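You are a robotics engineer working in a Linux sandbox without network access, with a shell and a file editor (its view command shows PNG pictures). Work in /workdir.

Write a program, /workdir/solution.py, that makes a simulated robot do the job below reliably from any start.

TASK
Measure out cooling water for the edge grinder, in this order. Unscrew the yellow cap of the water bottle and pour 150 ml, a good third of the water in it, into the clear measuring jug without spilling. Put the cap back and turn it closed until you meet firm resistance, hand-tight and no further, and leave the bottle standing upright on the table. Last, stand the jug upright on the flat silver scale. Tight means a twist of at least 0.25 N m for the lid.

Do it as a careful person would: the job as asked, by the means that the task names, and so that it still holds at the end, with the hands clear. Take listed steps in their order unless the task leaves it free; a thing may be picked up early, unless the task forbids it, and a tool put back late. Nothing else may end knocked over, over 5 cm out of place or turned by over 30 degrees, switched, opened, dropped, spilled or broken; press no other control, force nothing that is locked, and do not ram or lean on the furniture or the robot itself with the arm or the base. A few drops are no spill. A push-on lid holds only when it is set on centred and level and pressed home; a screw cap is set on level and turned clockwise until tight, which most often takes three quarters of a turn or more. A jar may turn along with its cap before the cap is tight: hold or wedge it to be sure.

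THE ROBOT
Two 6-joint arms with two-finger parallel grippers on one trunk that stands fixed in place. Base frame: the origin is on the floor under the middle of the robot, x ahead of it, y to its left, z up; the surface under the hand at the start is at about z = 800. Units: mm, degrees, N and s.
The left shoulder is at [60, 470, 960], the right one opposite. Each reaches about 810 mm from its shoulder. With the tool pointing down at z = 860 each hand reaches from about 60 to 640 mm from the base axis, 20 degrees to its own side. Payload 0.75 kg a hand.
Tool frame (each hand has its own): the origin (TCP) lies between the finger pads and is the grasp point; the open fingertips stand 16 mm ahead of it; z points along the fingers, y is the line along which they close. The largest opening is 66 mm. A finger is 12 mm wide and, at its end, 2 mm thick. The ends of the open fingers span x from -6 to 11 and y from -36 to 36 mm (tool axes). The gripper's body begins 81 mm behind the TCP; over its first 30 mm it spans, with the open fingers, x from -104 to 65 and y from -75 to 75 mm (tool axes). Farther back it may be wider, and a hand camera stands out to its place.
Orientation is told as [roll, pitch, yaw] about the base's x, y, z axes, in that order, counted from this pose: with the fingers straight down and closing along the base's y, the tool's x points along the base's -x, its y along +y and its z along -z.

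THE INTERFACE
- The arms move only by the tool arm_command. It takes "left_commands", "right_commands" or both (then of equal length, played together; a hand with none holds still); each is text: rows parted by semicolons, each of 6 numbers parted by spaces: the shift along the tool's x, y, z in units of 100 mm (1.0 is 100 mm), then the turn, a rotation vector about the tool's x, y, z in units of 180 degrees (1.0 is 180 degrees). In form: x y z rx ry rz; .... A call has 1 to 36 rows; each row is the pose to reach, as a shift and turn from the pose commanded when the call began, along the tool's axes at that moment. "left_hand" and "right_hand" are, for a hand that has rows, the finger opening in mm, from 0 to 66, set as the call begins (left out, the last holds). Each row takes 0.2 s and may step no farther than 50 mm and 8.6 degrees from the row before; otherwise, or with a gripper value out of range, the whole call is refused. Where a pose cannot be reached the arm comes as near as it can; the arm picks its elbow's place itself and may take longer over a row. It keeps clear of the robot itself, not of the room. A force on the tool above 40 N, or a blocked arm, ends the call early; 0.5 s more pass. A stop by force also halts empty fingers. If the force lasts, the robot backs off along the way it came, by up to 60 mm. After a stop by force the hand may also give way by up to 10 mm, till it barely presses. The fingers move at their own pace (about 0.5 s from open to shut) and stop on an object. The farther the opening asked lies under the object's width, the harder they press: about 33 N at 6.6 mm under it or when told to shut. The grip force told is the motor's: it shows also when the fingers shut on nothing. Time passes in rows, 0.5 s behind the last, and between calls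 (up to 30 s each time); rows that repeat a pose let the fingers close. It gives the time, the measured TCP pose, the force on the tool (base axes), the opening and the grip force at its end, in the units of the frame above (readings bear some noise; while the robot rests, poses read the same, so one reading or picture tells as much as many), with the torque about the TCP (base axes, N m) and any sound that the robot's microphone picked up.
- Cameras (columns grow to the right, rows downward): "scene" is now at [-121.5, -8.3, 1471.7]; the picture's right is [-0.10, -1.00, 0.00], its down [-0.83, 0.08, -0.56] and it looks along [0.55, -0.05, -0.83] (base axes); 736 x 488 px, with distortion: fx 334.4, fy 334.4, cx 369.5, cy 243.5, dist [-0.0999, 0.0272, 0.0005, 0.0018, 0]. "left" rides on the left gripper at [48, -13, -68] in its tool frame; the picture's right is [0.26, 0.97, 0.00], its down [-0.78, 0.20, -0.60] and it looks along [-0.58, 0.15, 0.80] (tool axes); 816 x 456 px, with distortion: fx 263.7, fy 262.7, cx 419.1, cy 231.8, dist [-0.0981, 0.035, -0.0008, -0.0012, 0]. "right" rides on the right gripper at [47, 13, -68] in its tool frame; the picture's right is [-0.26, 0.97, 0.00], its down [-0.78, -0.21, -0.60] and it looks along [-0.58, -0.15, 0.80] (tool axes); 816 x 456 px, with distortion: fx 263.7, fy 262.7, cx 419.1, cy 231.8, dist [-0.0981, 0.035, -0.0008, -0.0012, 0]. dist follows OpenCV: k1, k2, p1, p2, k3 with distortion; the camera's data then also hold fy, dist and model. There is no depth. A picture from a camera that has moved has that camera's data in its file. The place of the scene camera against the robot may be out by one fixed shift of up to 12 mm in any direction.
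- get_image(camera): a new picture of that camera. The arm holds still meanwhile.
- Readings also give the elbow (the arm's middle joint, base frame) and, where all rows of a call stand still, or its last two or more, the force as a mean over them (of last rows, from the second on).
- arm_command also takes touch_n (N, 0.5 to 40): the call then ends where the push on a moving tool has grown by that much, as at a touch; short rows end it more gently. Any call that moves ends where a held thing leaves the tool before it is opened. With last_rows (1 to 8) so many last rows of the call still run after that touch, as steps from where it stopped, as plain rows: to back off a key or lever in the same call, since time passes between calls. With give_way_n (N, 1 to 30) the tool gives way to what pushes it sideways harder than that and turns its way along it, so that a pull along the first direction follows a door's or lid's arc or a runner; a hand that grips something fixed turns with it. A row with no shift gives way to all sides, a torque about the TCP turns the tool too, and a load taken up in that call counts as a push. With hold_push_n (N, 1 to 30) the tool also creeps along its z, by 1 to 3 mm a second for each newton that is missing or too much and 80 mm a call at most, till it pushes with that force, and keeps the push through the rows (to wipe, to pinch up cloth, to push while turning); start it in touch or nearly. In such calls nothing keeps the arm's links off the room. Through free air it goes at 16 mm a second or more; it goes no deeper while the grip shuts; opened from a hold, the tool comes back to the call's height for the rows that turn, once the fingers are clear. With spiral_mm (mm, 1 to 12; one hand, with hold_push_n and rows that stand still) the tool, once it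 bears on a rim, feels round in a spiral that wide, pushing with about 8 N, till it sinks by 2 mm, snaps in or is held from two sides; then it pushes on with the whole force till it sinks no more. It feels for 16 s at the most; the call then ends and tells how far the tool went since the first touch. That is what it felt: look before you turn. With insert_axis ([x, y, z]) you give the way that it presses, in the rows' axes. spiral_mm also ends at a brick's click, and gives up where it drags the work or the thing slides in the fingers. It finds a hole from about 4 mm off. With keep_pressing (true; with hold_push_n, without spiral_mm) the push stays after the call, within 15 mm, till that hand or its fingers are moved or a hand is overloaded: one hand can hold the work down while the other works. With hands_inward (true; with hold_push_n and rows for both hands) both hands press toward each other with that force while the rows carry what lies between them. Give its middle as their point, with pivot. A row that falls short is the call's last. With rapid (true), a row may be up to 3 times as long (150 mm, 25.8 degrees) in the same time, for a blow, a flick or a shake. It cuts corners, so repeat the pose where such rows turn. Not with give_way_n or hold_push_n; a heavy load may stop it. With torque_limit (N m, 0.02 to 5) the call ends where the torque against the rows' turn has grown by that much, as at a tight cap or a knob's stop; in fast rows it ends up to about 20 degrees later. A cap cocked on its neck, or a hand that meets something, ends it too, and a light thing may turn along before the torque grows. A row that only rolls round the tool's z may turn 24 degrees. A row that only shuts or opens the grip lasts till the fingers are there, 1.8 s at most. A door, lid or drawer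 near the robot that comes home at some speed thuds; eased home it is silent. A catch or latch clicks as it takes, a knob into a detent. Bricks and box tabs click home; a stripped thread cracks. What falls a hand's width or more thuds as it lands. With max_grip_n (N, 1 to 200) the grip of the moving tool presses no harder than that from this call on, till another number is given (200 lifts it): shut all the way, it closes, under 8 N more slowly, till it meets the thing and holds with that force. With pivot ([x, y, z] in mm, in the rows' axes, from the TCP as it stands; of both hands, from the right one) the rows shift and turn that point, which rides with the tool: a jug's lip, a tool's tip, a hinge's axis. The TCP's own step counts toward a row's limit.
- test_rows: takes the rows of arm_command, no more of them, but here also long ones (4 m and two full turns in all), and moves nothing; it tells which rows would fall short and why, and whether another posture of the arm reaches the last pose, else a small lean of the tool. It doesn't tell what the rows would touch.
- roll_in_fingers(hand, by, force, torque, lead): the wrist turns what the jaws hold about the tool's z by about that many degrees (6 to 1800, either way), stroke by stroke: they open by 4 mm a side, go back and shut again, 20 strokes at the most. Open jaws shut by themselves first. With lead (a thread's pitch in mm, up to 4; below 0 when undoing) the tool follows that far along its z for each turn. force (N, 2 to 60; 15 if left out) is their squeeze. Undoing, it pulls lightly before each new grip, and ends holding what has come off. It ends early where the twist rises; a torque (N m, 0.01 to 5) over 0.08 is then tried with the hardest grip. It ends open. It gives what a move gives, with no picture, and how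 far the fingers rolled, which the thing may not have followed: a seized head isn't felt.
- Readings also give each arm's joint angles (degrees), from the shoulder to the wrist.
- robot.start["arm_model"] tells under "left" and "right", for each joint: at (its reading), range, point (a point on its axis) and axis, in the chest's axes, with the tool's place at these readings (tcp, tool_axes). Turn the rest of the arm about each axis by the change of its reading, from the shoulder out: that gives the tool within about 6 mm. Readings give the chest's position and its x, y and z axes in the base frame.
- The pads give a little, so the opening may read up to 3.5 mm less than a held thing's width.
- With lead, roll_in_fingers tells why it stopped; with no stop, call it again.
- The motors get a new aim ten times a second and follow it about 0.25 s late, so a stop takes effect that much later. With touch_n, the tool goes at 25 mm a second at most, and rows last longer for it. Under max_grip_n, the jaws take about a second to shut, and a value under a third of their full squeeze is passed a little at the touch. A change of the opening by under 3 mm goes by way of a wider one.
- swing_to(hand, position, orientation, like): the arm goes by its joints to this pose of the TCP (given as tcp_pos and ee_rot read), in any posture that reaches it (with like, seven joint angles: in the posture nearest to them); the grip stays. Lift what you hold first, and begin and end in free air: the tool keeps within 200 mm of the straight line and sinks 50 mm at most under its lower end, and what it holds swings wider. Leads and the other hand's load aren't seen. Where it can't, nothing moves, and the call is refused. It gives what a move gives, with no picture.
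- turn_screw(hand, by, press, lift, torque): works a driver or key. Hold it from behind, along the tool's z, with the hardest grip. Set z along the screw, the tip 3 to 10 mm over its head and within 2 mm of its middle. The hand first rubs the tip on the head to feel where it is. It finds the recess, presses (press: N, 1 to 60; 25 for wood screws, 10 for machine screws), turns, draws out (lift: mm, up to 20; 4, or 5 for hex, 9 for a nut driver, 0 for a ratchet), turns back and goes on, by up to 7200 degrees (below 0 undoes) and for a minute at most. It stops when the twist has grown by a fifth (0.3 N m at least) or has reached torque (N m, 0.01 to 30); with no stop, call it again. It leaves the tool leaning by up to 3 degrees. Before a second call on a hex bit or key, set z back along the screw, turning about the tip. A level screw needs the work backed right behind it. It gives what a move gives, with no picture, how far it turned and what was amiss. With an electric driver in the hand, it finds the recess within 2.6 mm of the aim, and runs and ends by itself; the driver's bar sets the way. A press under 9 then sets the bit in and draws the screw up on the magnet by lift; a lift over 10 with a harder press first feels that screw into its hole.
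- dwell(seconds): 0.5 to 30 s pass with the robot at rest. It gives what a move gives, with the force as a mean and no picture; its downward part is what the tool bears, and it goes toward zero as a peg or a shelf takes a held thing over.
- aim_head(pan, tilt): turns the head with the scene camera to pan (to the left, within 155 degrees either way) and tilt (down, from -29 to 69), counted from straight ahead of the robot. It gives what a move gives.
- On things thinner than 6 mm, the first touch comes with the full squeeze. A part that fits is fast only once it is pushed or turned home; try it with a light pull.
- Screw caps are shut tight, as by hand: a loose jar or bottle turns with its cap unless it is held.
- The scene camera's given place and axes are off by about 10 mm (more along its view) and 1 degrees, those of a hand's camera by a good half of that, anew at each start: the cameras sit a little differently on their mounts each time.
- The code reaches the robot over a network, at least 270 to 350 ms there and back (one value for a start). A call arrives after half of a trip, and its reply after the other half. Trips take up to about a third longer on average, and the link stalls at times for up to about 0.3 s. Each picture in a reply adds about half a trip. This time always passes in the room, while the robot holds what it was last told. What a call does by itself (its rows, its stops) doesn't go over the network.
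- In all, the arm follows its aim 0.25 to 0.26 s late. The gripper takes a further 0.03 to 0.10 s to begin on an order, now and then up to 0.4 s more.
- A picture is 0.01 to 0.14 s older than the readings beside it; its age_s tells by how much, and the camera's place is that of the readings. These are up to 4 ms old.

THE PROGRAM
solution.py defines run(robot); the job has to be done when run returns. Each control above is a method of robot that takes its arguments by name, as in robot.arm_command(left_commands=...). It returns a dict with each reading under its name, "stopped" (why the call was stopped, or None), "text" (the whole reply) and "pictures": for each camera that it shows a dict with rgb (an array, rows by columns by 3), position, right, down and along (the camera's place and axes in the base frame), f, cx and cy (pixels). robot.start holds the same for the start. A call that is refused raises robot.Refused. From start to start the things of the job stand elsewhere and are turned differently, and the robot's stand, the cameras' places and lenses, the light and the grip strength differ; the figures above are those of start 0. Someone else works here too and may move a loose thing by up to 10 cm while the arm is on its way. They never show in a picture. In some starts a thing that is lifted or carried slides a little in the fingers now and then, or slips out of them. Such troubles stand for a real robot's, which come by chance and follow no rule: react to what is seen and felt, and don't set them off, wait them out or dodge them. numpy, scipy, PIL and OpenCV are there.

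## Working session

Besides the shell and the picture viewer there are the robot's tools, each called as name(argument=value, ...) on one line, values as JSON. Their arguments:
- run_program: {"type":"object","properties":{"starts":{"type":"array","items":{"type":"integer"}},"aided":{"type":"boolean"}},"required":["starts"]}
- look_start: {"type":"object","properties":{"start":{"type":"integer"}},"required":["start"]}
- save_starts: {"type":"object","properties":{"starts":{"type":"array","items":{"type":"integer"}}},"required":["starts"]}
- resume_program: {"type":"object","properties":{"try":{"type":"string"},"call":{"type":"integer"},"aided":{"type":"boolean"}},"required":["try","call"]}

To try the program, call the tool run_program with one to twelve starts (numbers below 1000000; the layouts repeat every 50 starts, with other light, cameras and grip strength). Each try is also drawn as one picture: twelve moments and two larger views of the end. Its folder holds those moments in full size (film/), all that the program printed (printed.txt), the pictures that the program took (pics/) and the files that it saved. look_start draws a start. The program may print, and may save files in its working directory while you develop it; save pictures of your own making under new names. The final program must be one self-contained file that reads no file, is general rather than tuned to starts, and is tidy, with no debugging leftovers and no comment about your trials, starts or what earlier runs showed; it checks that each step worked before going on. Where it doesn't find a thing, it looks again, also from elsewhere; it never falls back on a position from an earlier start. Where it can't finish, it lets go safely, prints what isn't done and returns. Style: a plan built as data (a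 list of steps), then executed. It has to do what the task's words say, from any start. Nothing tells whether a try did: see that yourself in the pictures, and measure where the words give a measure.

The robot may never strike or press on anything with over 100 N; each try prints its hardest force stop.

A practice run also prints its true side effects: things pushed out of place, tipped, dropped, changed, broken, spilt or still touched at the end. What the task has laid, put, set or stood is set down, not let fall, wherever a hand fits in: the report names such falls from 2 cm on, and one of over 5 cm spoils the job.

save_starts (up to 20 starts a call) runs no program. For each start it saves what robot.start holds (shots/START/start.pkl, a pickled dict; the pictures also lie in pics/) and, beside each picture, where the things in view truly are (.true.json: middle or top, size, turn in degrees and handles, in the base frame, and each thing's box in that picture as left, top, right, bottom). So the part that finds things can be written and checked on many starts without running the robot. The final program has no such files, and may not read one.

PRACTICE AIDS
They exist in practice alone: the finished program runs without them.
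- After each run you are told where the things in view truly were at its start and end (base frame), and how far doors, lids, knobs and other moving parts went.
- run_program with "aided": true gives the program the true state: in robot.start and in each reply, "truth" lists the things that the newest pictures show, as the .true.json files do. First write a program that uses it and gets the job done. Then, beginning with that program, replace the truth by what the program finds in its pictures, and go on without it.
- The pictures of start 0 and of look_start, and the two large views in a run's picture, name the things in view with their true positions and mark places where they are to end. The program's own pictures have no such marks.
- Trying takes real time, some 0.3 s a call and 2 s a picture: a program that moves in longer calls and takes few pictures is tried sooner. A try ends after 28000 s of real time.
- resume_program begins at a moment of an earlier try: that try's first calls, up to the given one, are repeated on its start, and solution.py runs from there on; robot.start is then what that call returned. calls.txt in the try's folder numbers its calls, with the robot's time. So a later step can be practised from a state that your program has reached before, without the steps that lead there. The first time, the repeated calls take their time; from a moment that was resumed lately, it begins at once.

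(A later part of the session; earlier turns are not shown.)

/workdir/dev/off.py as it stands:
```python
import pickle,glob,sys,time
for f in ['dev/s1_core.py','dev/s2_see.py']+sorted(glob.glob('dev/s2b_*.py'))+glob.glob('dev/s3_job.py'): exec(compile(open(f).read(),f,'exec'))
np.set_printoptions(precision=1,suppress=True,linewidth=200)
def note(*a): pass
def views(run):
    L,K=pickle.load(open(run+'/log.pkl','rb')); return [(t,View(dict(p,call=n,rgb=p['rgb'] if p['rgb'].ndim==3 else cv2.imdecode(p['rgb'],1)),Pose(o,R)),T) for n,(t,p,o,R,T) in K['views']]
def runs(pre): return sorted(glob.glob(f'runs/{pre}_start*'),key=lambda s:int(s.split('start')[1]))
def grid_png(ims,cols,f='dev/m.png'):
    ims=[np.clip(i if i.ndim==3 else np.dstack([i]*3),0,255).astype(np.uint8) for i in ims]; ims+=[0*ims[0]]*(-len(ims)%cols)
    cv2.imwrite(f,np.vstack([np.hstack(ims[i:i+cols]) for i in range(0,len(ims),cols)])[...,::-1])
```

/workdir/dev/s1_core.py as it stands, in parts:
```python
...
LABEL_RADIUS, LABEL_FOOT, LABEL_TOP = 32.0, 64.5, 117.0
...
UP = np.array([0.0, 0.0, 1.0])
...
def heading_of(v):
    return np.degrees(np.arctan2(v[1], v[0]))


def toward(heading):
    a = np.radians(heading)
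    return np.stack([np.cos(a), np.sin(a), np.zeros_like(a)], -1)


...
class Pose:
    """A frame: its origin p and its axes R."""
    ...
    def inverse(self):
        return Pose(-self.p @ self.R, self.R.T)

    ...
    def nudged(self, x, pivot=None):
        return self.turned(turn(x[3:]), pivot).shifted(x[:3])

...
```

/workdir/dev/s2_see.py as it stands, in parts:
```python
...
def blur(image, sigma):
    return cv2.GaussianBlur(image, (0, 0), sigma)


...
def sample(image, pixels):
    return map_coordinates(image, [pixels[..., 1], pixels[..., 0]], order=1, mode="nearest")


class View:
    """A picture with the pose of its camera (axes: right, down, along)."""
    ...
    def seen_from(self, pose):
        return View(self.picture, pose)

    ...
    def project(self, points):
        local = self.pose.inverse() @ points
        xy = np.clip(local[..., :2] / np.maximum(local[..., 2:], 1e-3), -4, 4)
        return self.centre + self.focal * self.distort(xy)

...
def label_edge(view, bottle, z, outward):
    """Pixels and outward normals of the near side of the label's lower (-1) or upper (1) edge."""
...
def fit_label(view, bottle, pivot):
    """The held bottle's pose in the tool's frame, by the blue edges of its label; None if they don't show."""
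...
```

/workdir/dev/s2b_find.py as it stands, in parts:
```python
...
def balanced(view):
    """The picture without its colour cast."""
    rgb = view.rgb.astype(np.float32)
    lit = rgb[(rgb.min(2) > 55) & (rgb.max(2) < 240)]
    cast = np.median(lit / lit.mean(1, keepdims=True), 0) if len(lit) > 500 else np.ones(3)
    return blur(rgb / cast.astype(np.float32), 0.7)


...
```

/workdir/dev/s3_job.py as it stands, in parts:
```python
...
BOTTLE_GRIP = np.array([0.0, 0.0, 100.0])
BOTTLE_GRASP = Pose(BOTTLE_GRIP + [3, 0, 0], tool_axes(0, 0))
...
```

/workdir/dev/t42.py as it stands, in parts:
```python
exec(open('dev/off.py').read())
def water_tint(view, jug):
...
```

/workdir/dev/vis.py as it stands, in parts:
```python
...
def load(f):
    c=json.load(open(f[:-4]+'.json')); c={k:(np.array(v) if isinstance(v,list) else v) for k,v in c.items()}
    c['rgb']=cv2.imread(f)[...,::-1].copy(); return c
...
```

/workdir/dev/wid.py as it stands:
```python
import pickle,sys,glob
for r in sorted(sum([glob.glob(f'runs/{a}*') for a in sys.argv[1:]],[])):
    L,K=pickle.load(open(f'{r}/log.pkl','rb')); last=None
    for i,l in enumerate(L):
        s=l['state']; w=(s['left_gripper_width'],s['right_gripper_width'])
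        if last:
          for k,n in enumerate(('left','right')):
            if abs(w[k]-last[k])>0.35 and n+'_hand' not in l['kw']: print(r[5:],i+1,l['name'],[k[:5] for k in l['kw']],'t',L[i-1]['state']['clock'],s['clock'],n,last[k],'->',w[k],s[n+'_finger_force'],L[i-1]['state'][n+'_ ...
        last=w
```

```bash
cd /workdir; for s in 1 4 8; do grep -m1 -B9 -A1 "out of reach" runs/016_start$s/n.txt | cut -c1-330; echo; done
```

```text
[129 316]   jug at [22.2 -9.   0. ] -33.0 score 5.26
[131 322]   jug [597.5 106.5 945.3] -27.0 score 14.41
[134 328]   water 6 56.75
[136 333]   water 20 45.14
[137 338] == screw the cap back on
[137 338] carry 1011.11 72.32 0
[139 344]   label [ 5.1  0.9 -2.2  0.  -0.7 -0.5] share 0.92
[140 347] station left [ 272.  -145.6 1007.5] err [ 1.1 -0.4  2.5] [-0.5 -0.3 -0.1] q [ 71.  32.  94.  -0. -36.  -0.] F [ 2.9 -6.3 -2.7] [0.1, 0.05, -0.03] w 56.2 30.5
[140 347]   TRUE water bottle [271.0, -140.0, 1013.0] -77.0 1 [906.0, 1120.0]
[141 351]    > arm_command ['right hand out of reach, approached as far as the arm can: row 16 (row 16: joint 5 at its end (1 is at the shoulder); short by 11.0 mm and 2.0 degrees)']
[141 351] TROUBLE the right arm was stopped (out of reach)

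[205 514] grip left [313.5 134.7 903.6] err [ 1.2 -0.9  3.6] [-0.6 -0.4  0.1] q [ 53.  27. 147.  -0. -85.   0.] F [-2.4  1.3  8.2] [0.34, 0.28, 0.07] w 57.6 31.8
[207 519]   label [ 7.6  0.7 -0.1 -0.   1.7 -0.3] share 0.43
[208 519]   label [ 3.2  1.6  2.   0.  -0.6  0.1] share 0.75
[208 519]   TRUE water bottle [312.0, 140.0, 1001.0] 20.0 1 [894.0, 1108.0]
[208 519] carry 1006.67 155.74 0
[210 527]   label [11.9  0.5 -2.4 -0.   5.7 -0.1] share 0.5
[211 527]   label [ 0.3 -0.1 -0.2  0.   0.6  0.1] share 0.78
[211 527] station left [ 270.9 -140.3 1011.2] err [1.3 2.5 4.6] [-0.3 -0.   0.2] q [ 71.  31.  96.   0. -37.  -0.] F [-3.  13.5 -1.3] [-0.01, -0.07, -0.06] w 57.4 31.8
[211 527]   TRUE water bottle [271.0, -136.0, 1016.0] 2.0 0 [909.0, 1123.0]
[212 534]    > arm_command ['right hand out of reach, approached as far as the arm can: row 16 (row 16: joint 5 at its end (1 is at the shoulder); short by 11.0 mm and 2.0 degrees)']
[212 534] TROUBLE the right arm was stopped (out of reach)

[95 232]   jug at [-0.6  0.   0. ] -54.0 score 6.51
[97 232]   water 0 False
[99 239]   water 0 False
[101 242]   water 28 51.47
[102 247] == screw the cap back on
[102 247] carry 1011.2 72.3 0
[104 250]   label [ 0.6  1.6 -2.6  0.  -1.4 -0.3] share 0.9
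[105 253] station left [ 271.6 -146.1 1003.1] err [ 1.3 -0.3  2.6] [-0.3 -0.3  0.3] q [ 71.  32.  94.   1. -35.  -1.] F [ 1.8 -1.  -5.7] [-0.29, -0.2, -0.05] w 56.0 31.7
[105 253]   TRUE water bottle [270.0, -134.0, 1011.0] 165.0 0 [905.0, 1118.0]
[106 257]    > arm_command ['right hand out of reach, approached as far as the arm can: row 16 (row 16: joint 5 at its end (1 is at the shoulder); short by 10.0 mm and 1.0 degrees)']
[106 257] TROUBLE the right arm was stopped (out of reach)
```

```bash
cd /workdir && for s in 1 2 4 8 12 13 19; do echo $s $(grep "  water [0-9]" runs/016_start$s/n.txt | cut -d']' -f2 | head -12); done; python3 dev/wid.py 016 | cut -c1-200; grep -h -A1 "passed its limit" runs/016_start{4,12}/n.txt | cut -c1-250
```

```text
1 water 6 56.75 water 20 45.14
2 water 0 False water 0 False water 12 -4.62 water 7 -12.29 water 8 30.09 water 0 False water 0 False water 10 -1.64 water 6 -13.94 water 3 84.34 water 0 False water 0 False
4 water 3 55.55 water 16 50.59
8 water 0 False water 0 False water 28 51.47
12 water 14 52.33
13 water 14 39.18
19 water 0 False water 0 False water 5 14.66 water 4 33.34 water 18 74.95
016_start1 48 arm_command ['left_'] t 95.0 103.1 left 56.6 -> 56.2 32.9 [372.9, 251.2, 1000.8] [280.3, -137.8, 1006.3]
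016_start1 64 arm_command ['right'] t 142.4 150.9 right 30.0 -> 29.6 33.3 [264.3, -136.1, 1178.2] [295.1, -345.0, 1194.3]
016_start1 68 arm_command ['left_'] t 154.3 160.9 left 56.2 -> 55.1 28.5 [280.6, -139.2, 1007.3] [492.2, -2.5, 1011.5]
016_start1 104 arm_command ['left_'] t 243.8 250.2 left 56.6 -> 57.0 32.4 [482.4, 5.8, 1015.6] [508.4, 29.6, 1017.5]
016_start1 121 arm_command ['left_'] t 292.2 296.1 left 57.0 -> 56.6 32.3 [515.9, 23.9, 984.0] [508.4, 30.3, 993.3]
016_start1 126 arm_command ['left_'] t 304.7 314.7 left 56.6 -> 56.2 30.5 [507.6, 29.6, 992.8] [483.7, 6.3, 1014.9]
016_start12 154 arm_command ['left_'] t 366.5 370.9 left 8.8 -> 6.0 33.2 [405.2, 49.4, 916.5] [407.7, 51.9, 966.1]
016_start12 157 arm_command ['left_'] t 376.2 380.6 left 6.0 -> 5.5 32.7 [363.4, -121.1, 964.8] [361.1, -124.3, 939.8]
016_start2 46 arm_command ['left_'] t 97.1 103.9 left 56.2 -> 55.4 29.8 [338.7, 132.1, 997.0] [270.7, -134.6, 986.6]
016_start2 101 arm_command ['left_'] t 246.9 251.4 left 58.3 -> 57.2 32.5 [290.6, 98.5, 900.6] [290.6, 98.1, 998.7]
016_start2 131 arm_command ['left_'] t 314.7 323.0 left 57.4 -> 56.8 29.9 [291.3, 100.7, 995.4] [404.0, 80.0, 1016.1]
016_start2 147 arm_command ['left_'] t 361.6 365.3 left 56.8 -> 55.6 31.2 [398.6, 83.7, 1015.2] [289.7, 102.7, 976.8]
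016_start4 49 arm_command ['left_'] t 108.8 115.1 left 56.5 -> 56.1 31.9 [430.1, 9.8, 1001.6] [261.7, -144.9, 1005.1]
016_start4 63 arm_command ['right'] t 145.2 153.3 right 30.4 -> 29.9 31.4 [272.0, -135.1, 1116.8] [271.9, -135.7, 1119.5]
016_start4 89 arm_command ['left_'] t 217.0 220.9 left 56.1 -> 55.4 29.9 [326.7, 92.4, 921.5] [321.7, 101.4, 938.8]
016_start4 139 arm_command ['left_'] t 345.7 355.9 left 57.2 -> 56.3 29.0 [461.2, 11.4, 993.1] [433.3, -12.4, 1020.4]
016_start4 182 arm_command ['left_'] t 457.4 461.9 left 56.8 -> 30.8 33.2 [300.1, 131.1, 906.9] [299.4, 132.9, 1001.0]
016_start8 62 arm_command ['right'] t 139.7 148.3 right 30.5 -> 30.0 31.3 [270.4, -136.0, 1174.2] [299.3, -350.1, 1195.8]
016_start8 92 arm_command ['left_'] t 221.1 230.9 left 56.5 -> 56.0 31.8 [384.1, -45.0, 989.0] [356.0, -63.5, 1012.6]
[84 214]    > arm_command ['stopped in row 3 (left hand): the force on the tool passed its limit at 40 N (the readings are from after the stop); the commanded pose is now the measured one']
[84 214] TROUBLE the left arm was stopped (stopped in row 3 (left hand): the force on the tool passed its limit at 40 N (the readings are from after the stop); the commanded pose is now the measured one)
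[87 214]   TRUE water bottle [333.0, 104.0, 907.0] 13.0 1 [800.0, 1014.0]
--
[99 247]    > arm_command ['stopped in row 19 (right hand): the force on the tool passed its limit at 40 N (the readings are from after the stop); the commanded pose is now the measured one']
[102 251]   yellow 2 [ 268.1 -138.9  903.9] moved [ 0.2  1.  -2.5] share 0.73
```

```bash
cd /workdir && awk 'NR>6' runs/016_start2/n.txt | grep -v -E "yellow|neck shift" | cut -c1-170 | head -75
```

```text
[33 66] side 0.0 83.07
[40 80]   jug at [0.6 0.3 0. ] 141.0 score 7.22
[43 93] grip left [337.3 128.3 901.9] err [-0.2 -0.7  1.9] [-0.2 -0.4 -0.2] q [ 51.  28. 143.   0. -81.  -0.] F [-2.7  1.3  2.2] [0.14, 0.06, 0.2] w 56.2 32.3
[45 97]   label [-3.8  3.1  4.4  0.  -2.2 -2.9] share 0.52
[45 97]   TRUE water bottle [332.0, 136.0, 1004.0] -97.0 0 [898.0, 1111.0]
[45 97] == unscrew the cap
[45 97] carry 1000.0 101.25 0
[47 104]   label [ 4.9  3.3 11.1 -0.  -3.7  0.3] share 0.65
[48 108] station left [ 265.3 -132.9 1005.4] err [ 0.9  0.9 -0.1] [-0.1 -0.2  0.1] q [ 71.  28.  98.   1. -33.  -1.] F [ 0.   0.2 -4.7] [0.39, 0.12, -0.04] w 55.4 30.2
[48 108]   TRUE water bottle [262.0, -122.0, 1005.0] -121.0 3 [896.0, 1114.0]
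[58 132] cap right [ 266.2 -128.6 1116.7] err [0.1 0.8 0.5] [ 0.1 -0.2  0. ] q [ 59.   9.  67.  -1. 103. 160.] F [-0.6 -2.6  0. ] [0.33, -0.03, 0.05] w 30.1 32.7
[61 145] unscrewed right [ 264.1 -127.5 1119.9] err [-1.9  1.8  1. ] [ 0.6 -0.   0.5] q [  59.    9.   67.   -0.  104. -160.] F [1.7 7.4 3. ] [-0.24, 0.17, -0.05] w 29.8 
[61 145] seat [ -2.7   0.8 216.8]
[64 150]   TRUE lid [263.0, -127.0, 1163.0] -167.0 1 [1156.0, 1170.0]
[66 162] == pour 150 ml into the jug
[68 162]   jug at [0.  0.3 0. ] 150.0 score 9.25
[68 162] pour way (1, 0, 12) 16.12
[68 162] carry 1014.73 72.31 0
[70 169]   label [17.2  3.8 10.3  0.  -4.  -1.3] share 0.62
[73 172]   jug at [-32.4 -70.2   0. ] 150.0 score 6.12
[75 180]   jug [596.9 168.6 945.3] 15.0 score 7.39
[77 185]   jug [522.5 194.4 945.3] 147.0 score 5.96
[79 188]   jug [522.5 194.1 945.3] 144.0 score 10.78
[80 193] carry 1026.89 75.52 0
[82 197]   label [15.7  2.1 -2.9  0.  -6.2 -0.8] share 0.87
[84 208] down left [289.8  89.4 918. ] err [ 1.8 -2.5  8.1] [-1.3 -0.8  0.1] q [ 59.  20. 143.   1. -69.  -1.] F [ 3.7 -3.5  1.4] [0.14, 0.08, -0.05] w 55.4 29.5
[85 208]   TRUE water bottle [282.0, 102.0, 907.0] -107.0 2 [799.0, 1015.0]
[90 221] side 0.0 130.35
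[96 234]   jug at [-0.6  0.3  0. ] 144.0 score 8.97
[100 247] grip left [288.7  95.4 903.2] err [-0.  -0.6  3.2] [-0.5 -0.6 -0.2] q [ 59.  28. 143.  -0. -82.  -0.] F [-1.5  0.4  5.2] [0.33, 0.03, 0.14] w 58.3 32.3
[102 251]   label [-3.3  0.2  5.   0.   7.6  0.2] share 0.22
[103 251]   label [ 4.6 -2.2 -1.   0.   3.7  4.8] share 0.2
[103 251]   TRUE water bottle [285.0, 100.0, 987.0] -108.0 0 [880.0, 1093.0]
[105 262] down left [288.7  96.1 934.2] err [ 0.   0.1 -5.8] [ 0.9  0.2 -0. ] q [ 59.  19. 145.   0. -73.  -0.] F [-0.5 -0.9 -8.9] [-0.3, -0.23, -0.01] w 57.2 32.6
[106 264] down left [288.5  96.4 929.7] err [-0.2  0.4 -4.3] [ 0.7  0.1 -0. ] q [ 59.  20. 145.   0. -74.  -0.] F [ 0.1  0.3 -5.8] [-0.35, -0.2, 0.01] w 57.2 32.7
[107 267] down left [288.7  96.2 924.5] err [-0.   0.1 -3.5] [ 0.6  0.  -0. ] q [ 59.  22. 144.   0. -76.  -0.] F [ 0.2  0.5 -5.9] [-0.24, -0.14, 0.03] w 57.2 32.6
[108 269] down left [289.   95.6 921.2] err [ 0.2 -0.4 -0.8] [ 0.1 -0.3 -0. ] q [ 59.  23. 144.   0. -77.  -0.] F [-2.5  2.  -2.7] [-0.3, -0.15, -0.03] w 57.2 33.0
[109 271] down left [289.8  94.9 921.4] err [ 1.1 -1.2  5.4] [-0.8 -0.7 -0. ] q [ 59.  24. 144.   0. -79.  -0.] F [-0.8  2.7  0.8] [-0.31, -0.15, -0.07] w 57.2 32.4
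[110 271]   TRUE water bottle [286.0, 100.0, 907.0] -108.0 1 [800.0, 1014.0]
[115 284] side 0.0 129.58
[121 297]   jug at [-0.6  0.3  0. ] 141.0 score 9.58
[125 310] grip left [289.   97.1 903.4] err [ 0.1 -1.   3.4] [-0.4 -0.4 -0.2] q [ 59.  28. 144.   0. -82.  -0.] F [-0.6 -1.1  6. ] [0.48, 0.27, 0.11] w 57.4 32.5
[127 315]   label [28.4 -0.7 -6.3 -0.  26.2 -4.5] share 0.4
[128 315]   label [ 5.   0.9  2.4 -0.   3.8 -1.2] share 0.78
[128 315]   TRUE water bottle [286.0, 102.0, 1002.0] -108.0 1 [895.0, 1108.0]
[130 315]   jug at [0.  0.3 0. ] 150.0 score 8.44
[130 315] pour way (1, 0, 12) 16.12
[130 315] carry 1017.7 72.31 0
[132 323]   label [ 25.6   0.2 -14.1  -0.   23.8  -0.4] share 0.48
[133 323]   label [-1.4  0.7 -0.7  0.  -4.8  0.7] share 0.85
[136 334]   label [ 6.2  3.5 10.5 -0.  -8.1  1.2] share 0.6
[139 340]   jug at [-25.2 -77.4   0. ] 147.0 score 5.31
[141 348]   jug [602.9 154.5 945.3] 60.0 score 5.41
[143 352]   jug [526.7 196.5 945.3] 147.0 score 6.25
[145 356]   jug [522.5 195.  945.3] 144.0 score 8.96
[146 362] carry 1016.55 78.5 0
[148 365]   label [ 7.7 -0.1 14.5 -0.  -3.6  0.4] share 0.62
[151 377] down left [283.1 108.8 908.9] err [ 1.4 -1.4  5.5] [-1.2 -1.   0.2] q [ 58.  23. 147.   0. -78.   0.] F [-0.7  1.  -2. ] [-0.25, -0.21, 0.01] w 55.6 31.1
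[152 377]   TRUE water bottle [276.0, 119.0, 907.0] -110.0 1 [800.0, 1014.0]
[157 390] side 0.0 134.36
[163 403]   jug at [0.  0.3 0. ] 150.0 score 9.72
[167 417] grip left [277.9 116.5 903.9] err [ 0.  -1.4  3.9] [-0.5 -0.6 -0.2] q [ 58.  27. 148.  -0. -86.  -0.] F [-3.9  3.   4. ] [0.04, 0.0, 0.14] w 57.2 32.3
[169 421]   label [ 8.1  3.7  4.4 -0.   4.3 -2.5] share 0.53
[169 421]   TRUE water bottle [275.0, 122.0, 1004.0] -110.0 1 [897.0, 1111.0]
[171 421]   jug at [0.  0.3 0. ] 141.0 score 8.76
[171 421] pour way (1, 0, 12) 16.12
[171 421] carry 1017.12 72.31 0
[173 428]   label [ 8.7  1.4  1.7 -0.   4.3 -1.4] share 0.78
[176 437]   label [ 5.8  1.7  3.5 -0.   1.  -0.6] share 0.95
[178 437]   jug at [ 33.3 -29.7   0. ] 153.0 score 4.93
[180 446]   jug [561.2 149.7 945.3] 111.0 score 4.9
[182 450]   jug [523.1 194.7 945.3] 144.0 score 7.68
[185 460]   label [ 6.   1.6  3.4 -0.   1.2 -0.6] share 0.92
[187 460]   jug at [-31.2 -15.6   0. ] 123.0 score 6.32
[189 468]   jug [522.5 193.5 945.3] 120.0 score 6.94
```

View /workdir/runs/016_start2/film.png

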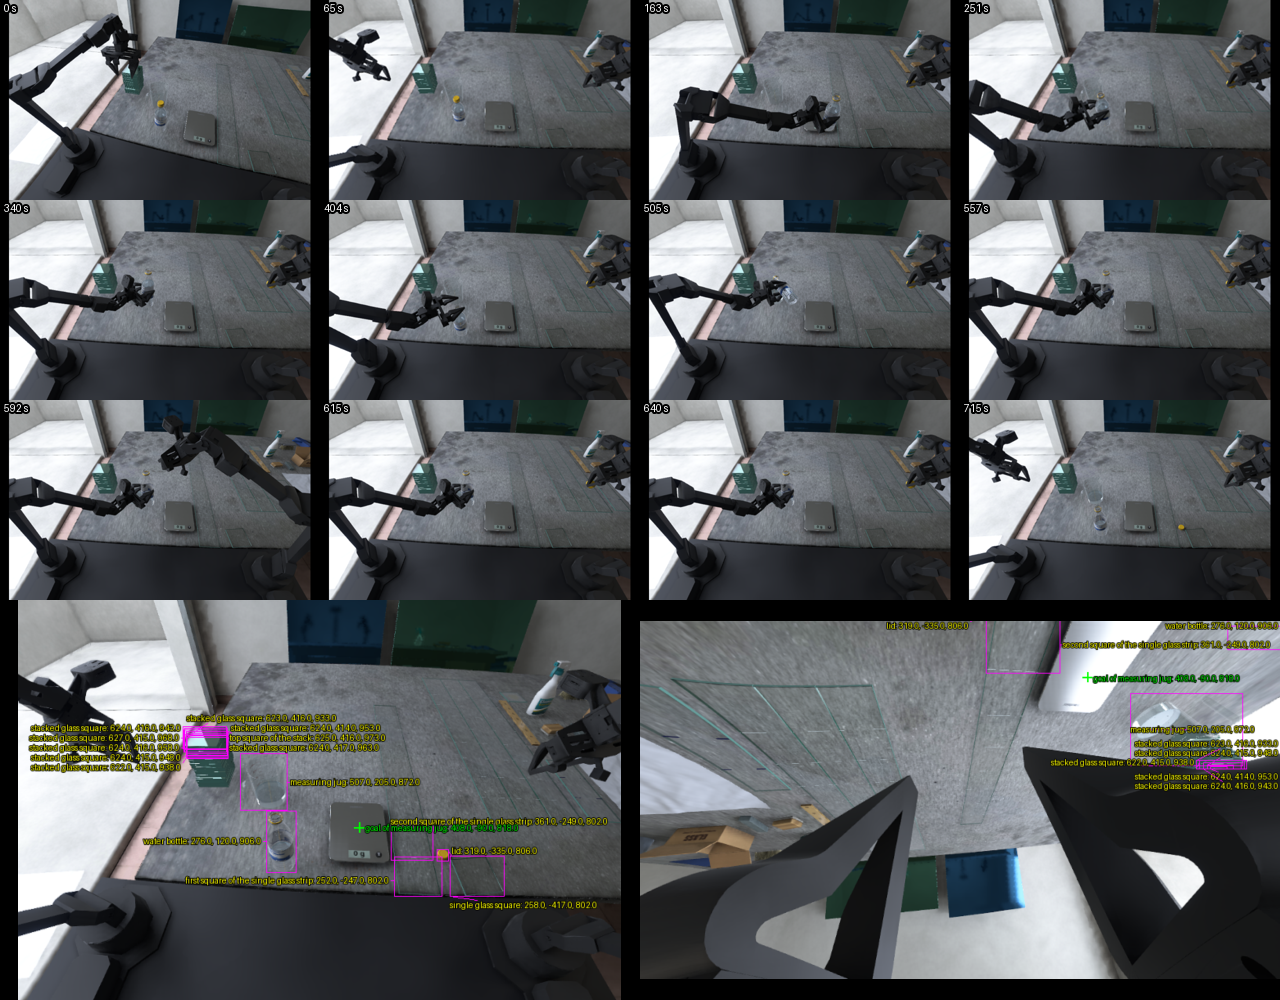

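```bash
cd /workdir && cat > dev/t43.py <<'E'
exec(open('dev/off.py').read())
ims=[]
for a in sys.argv[1:]:
    r,cs=a.split(':'); r='runs/'+r; V=views(r); L,K=pickle.load(open(r+'/log.pkl','rb'))
    la=pickle.loads(K['job'][-1][1][1])[1]; m=Pose(*la['mount'][1:])
    for t,v,T in V:
        if t=='left' and str(v.picture['call']) in cs.split(','):
            v=v.seen_from(m); N=[]; note=lambda *a:N.append(a); h=BOTTLE_GRASP.inverse(); fit_label(v,h,h@BOTTLE_GRIP); x=N[-1][1]; b=h.nudged(x,h@BOTTLE_GRIP)
            im=v.rgb.copy()
            for z,o in((LABEL_FOOT,-1),(LABEL_TOP,1)):
                for q in label_edge(v,b,z,o)[0]: cv2.circle(im,tuple(q.round().astype(int)),2,(255,0,0),-1)
            cv2.putText(im,'%s %s %s'%(v.picture['call'],x,N[-1][3]),(2,24),0,0.8,(255,255,0),2); ims.append(cv2.resize(im,None,fx=.6,fy=.6,interpolation=cv2.INTER_AREA))
    print(m.p)
grid_png(ims,3)
E
python3 dev/t43.py 016_start2:45,47,70,82,102,128,136,148,169,173,176,185
```

```text
[ 52.8 -11.8 -79.3]
```

View /workdir/dev/m.png

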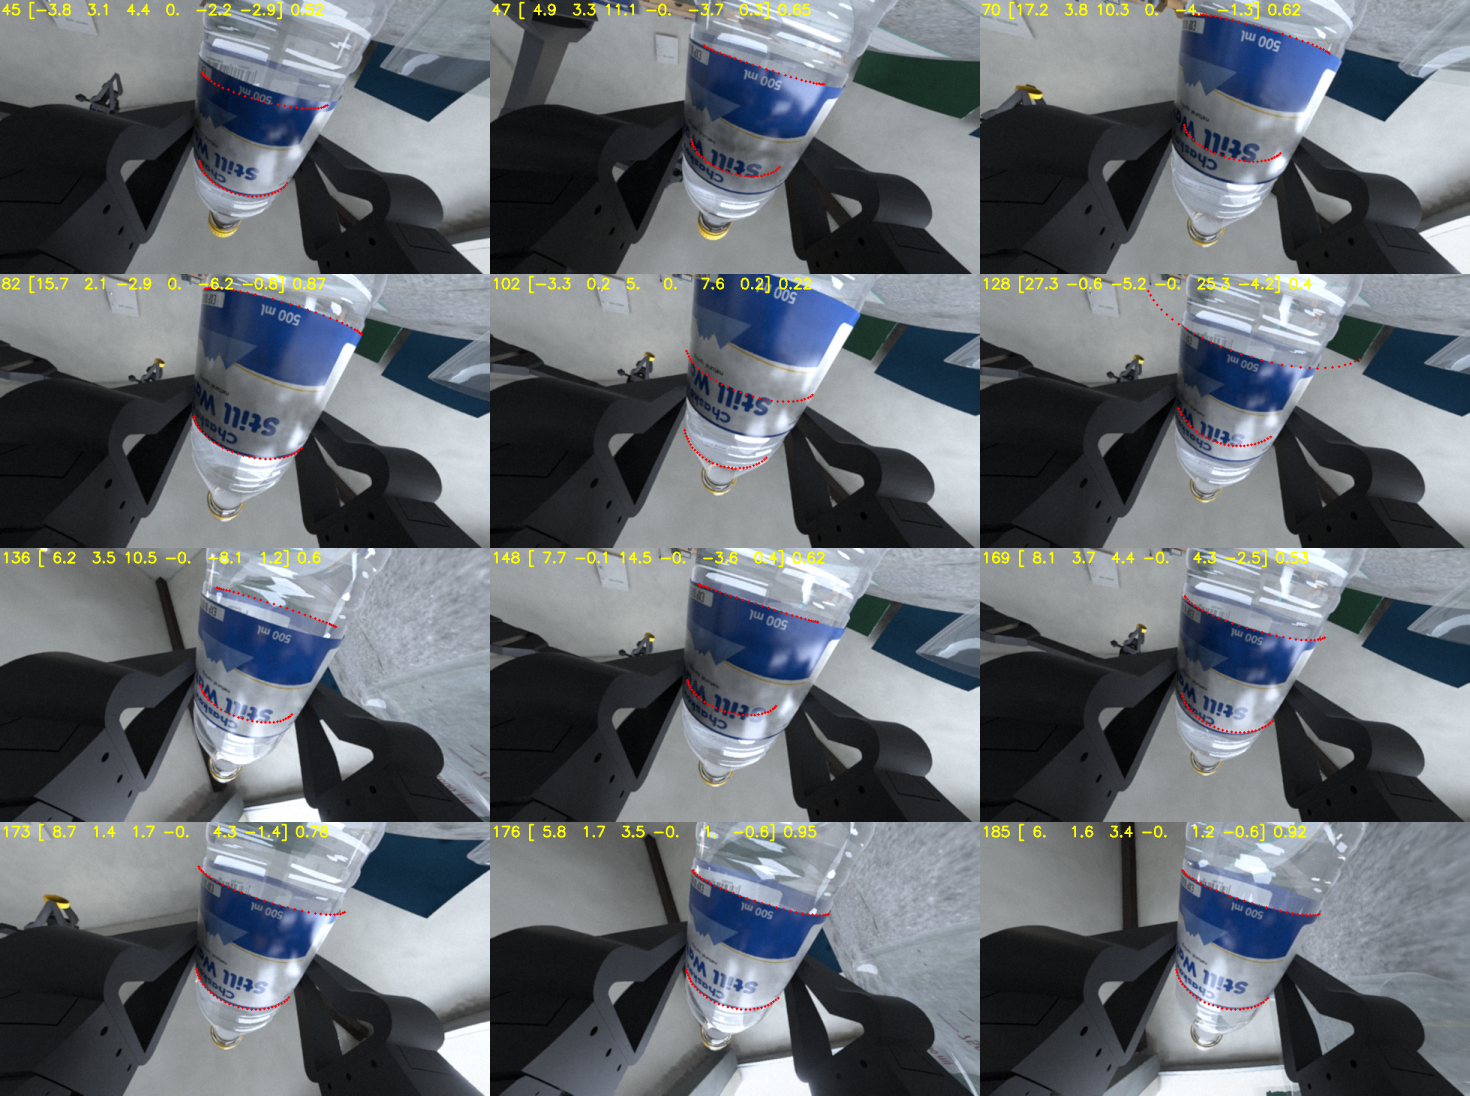

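```bash
cd /workdir; cat > dev/t44.py <<'E'
exec(open('dev/off.py').read())
# collect all left views with the bottle in hand
D=[]
for r in runs('013')+runs('014')+runs('015')+runs('016'):
    L,K=pickle.load(open(r+'/log.pkl','rb'))
    if len(K['job'])<2 or r.endswith('16_start17'): continue
    V=views(r); la=pickle.loads(K['job'][-1][1][1])[1]; m=Pose(*la['mount'][1:])
    for t,v,T in V:
        if t=='left' and 50<v.picture.get('width',0)<62: D.append((r[5:],v.picture,m.p,m.R,T.get('water bottle')))
pickle.dump(D,open('dev/held.pkl','wb')); print(len(D))
ims=[]; seen=set(); P=[]
for r,p,mp,mR,T in D:
    if r in seen: continue
    v=View(p,Pose(mp,mR)); N=[]; note=lambda *a:N.append(a); h=BOTTLE_GRASP.inverse(); b=fit_label(v,h,h@BOTTLE_GRIP)
    if N[-1][3]<.8: continue
    seen.add(r); eye=b.inverse()@mp; a=heading_of(eye)+np.linspace(-60,60,140); z=np.arange(125,55,-.25)
    px=v.project(b@(32*toward(a)[None]+z[:,None,None]*UP)).astype(np.float32); rgb=balanced(v)
    ims.append(cv2.remap(rgb,px[...,0],px[...,1],cv2.INTER_LINEAR))
    B=255*(rgb[...,2]-rgb[...,0])/(blur(rgb[...,2],1)+25); P.append(np.median(sample(B,px),1))
grid_png(ims,8); P=np.median(P,0); print(' '.join('%.0f:%.0f'%(a,b) for a,b in zip(z[::4],P[::4])))
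for lo,hi in((112,120),(80,88),(62,67)): print(' '.join('%.1f:%.0f'%(a,b) for a,b in zip(z[::2],P[::2]) if lo<=a<=hi))
E
python3 dev/t44.py
```

```text
262
125:5 124:5 123:7 122:7 121:7 120:8 119:9 118:13 117:31 116:43 115:22 114:7 113:6 112:5 111:4 110:4 109:5 108:4 107:4 106:5 105:5 104:5 103:7 102:7 101:7 100:6 99:6 98:5 97:5 96:4 95:4 94:4 93:3 92:4 91:3 90:3 89:2 88:2 87:2 86:1 85:1 84:2 83:2 82:4 81:5 80:4 79:5 78:4 77:5 76:4 75:4 74:4 73:4 72:4 71:3 70:2 69:4 68:83 67:90 66:86 65:89 64:15 63:14 62:11 61:12 60:13 59:13 58:10 57:9 56:12
120.0:8 119.5:8 119.0:9 118.5:10 118.0:13 117.5:21 117.0:31 116.5:41 116.0:43 115.5:35 115.0:22 114.5:12 114.0:7 113.5:6 113.0:6 112.5:5 112.0:5
88.0:2 87.5:2 87.0:2 86.5:2 86.0:1 85.5:1 85.0:1 84.5:2 84.0:2 83.5:2 83.0:2 82.5:3 82.0:4 81.5:5 81.0:5 80.5:5 80.0:4
67.0:90 66.5:86 66.0:86 65.5:87 65.0:89 64.5:54 64.0:15 63.5:13 63.0:14 62.5:13 62.0:11
```

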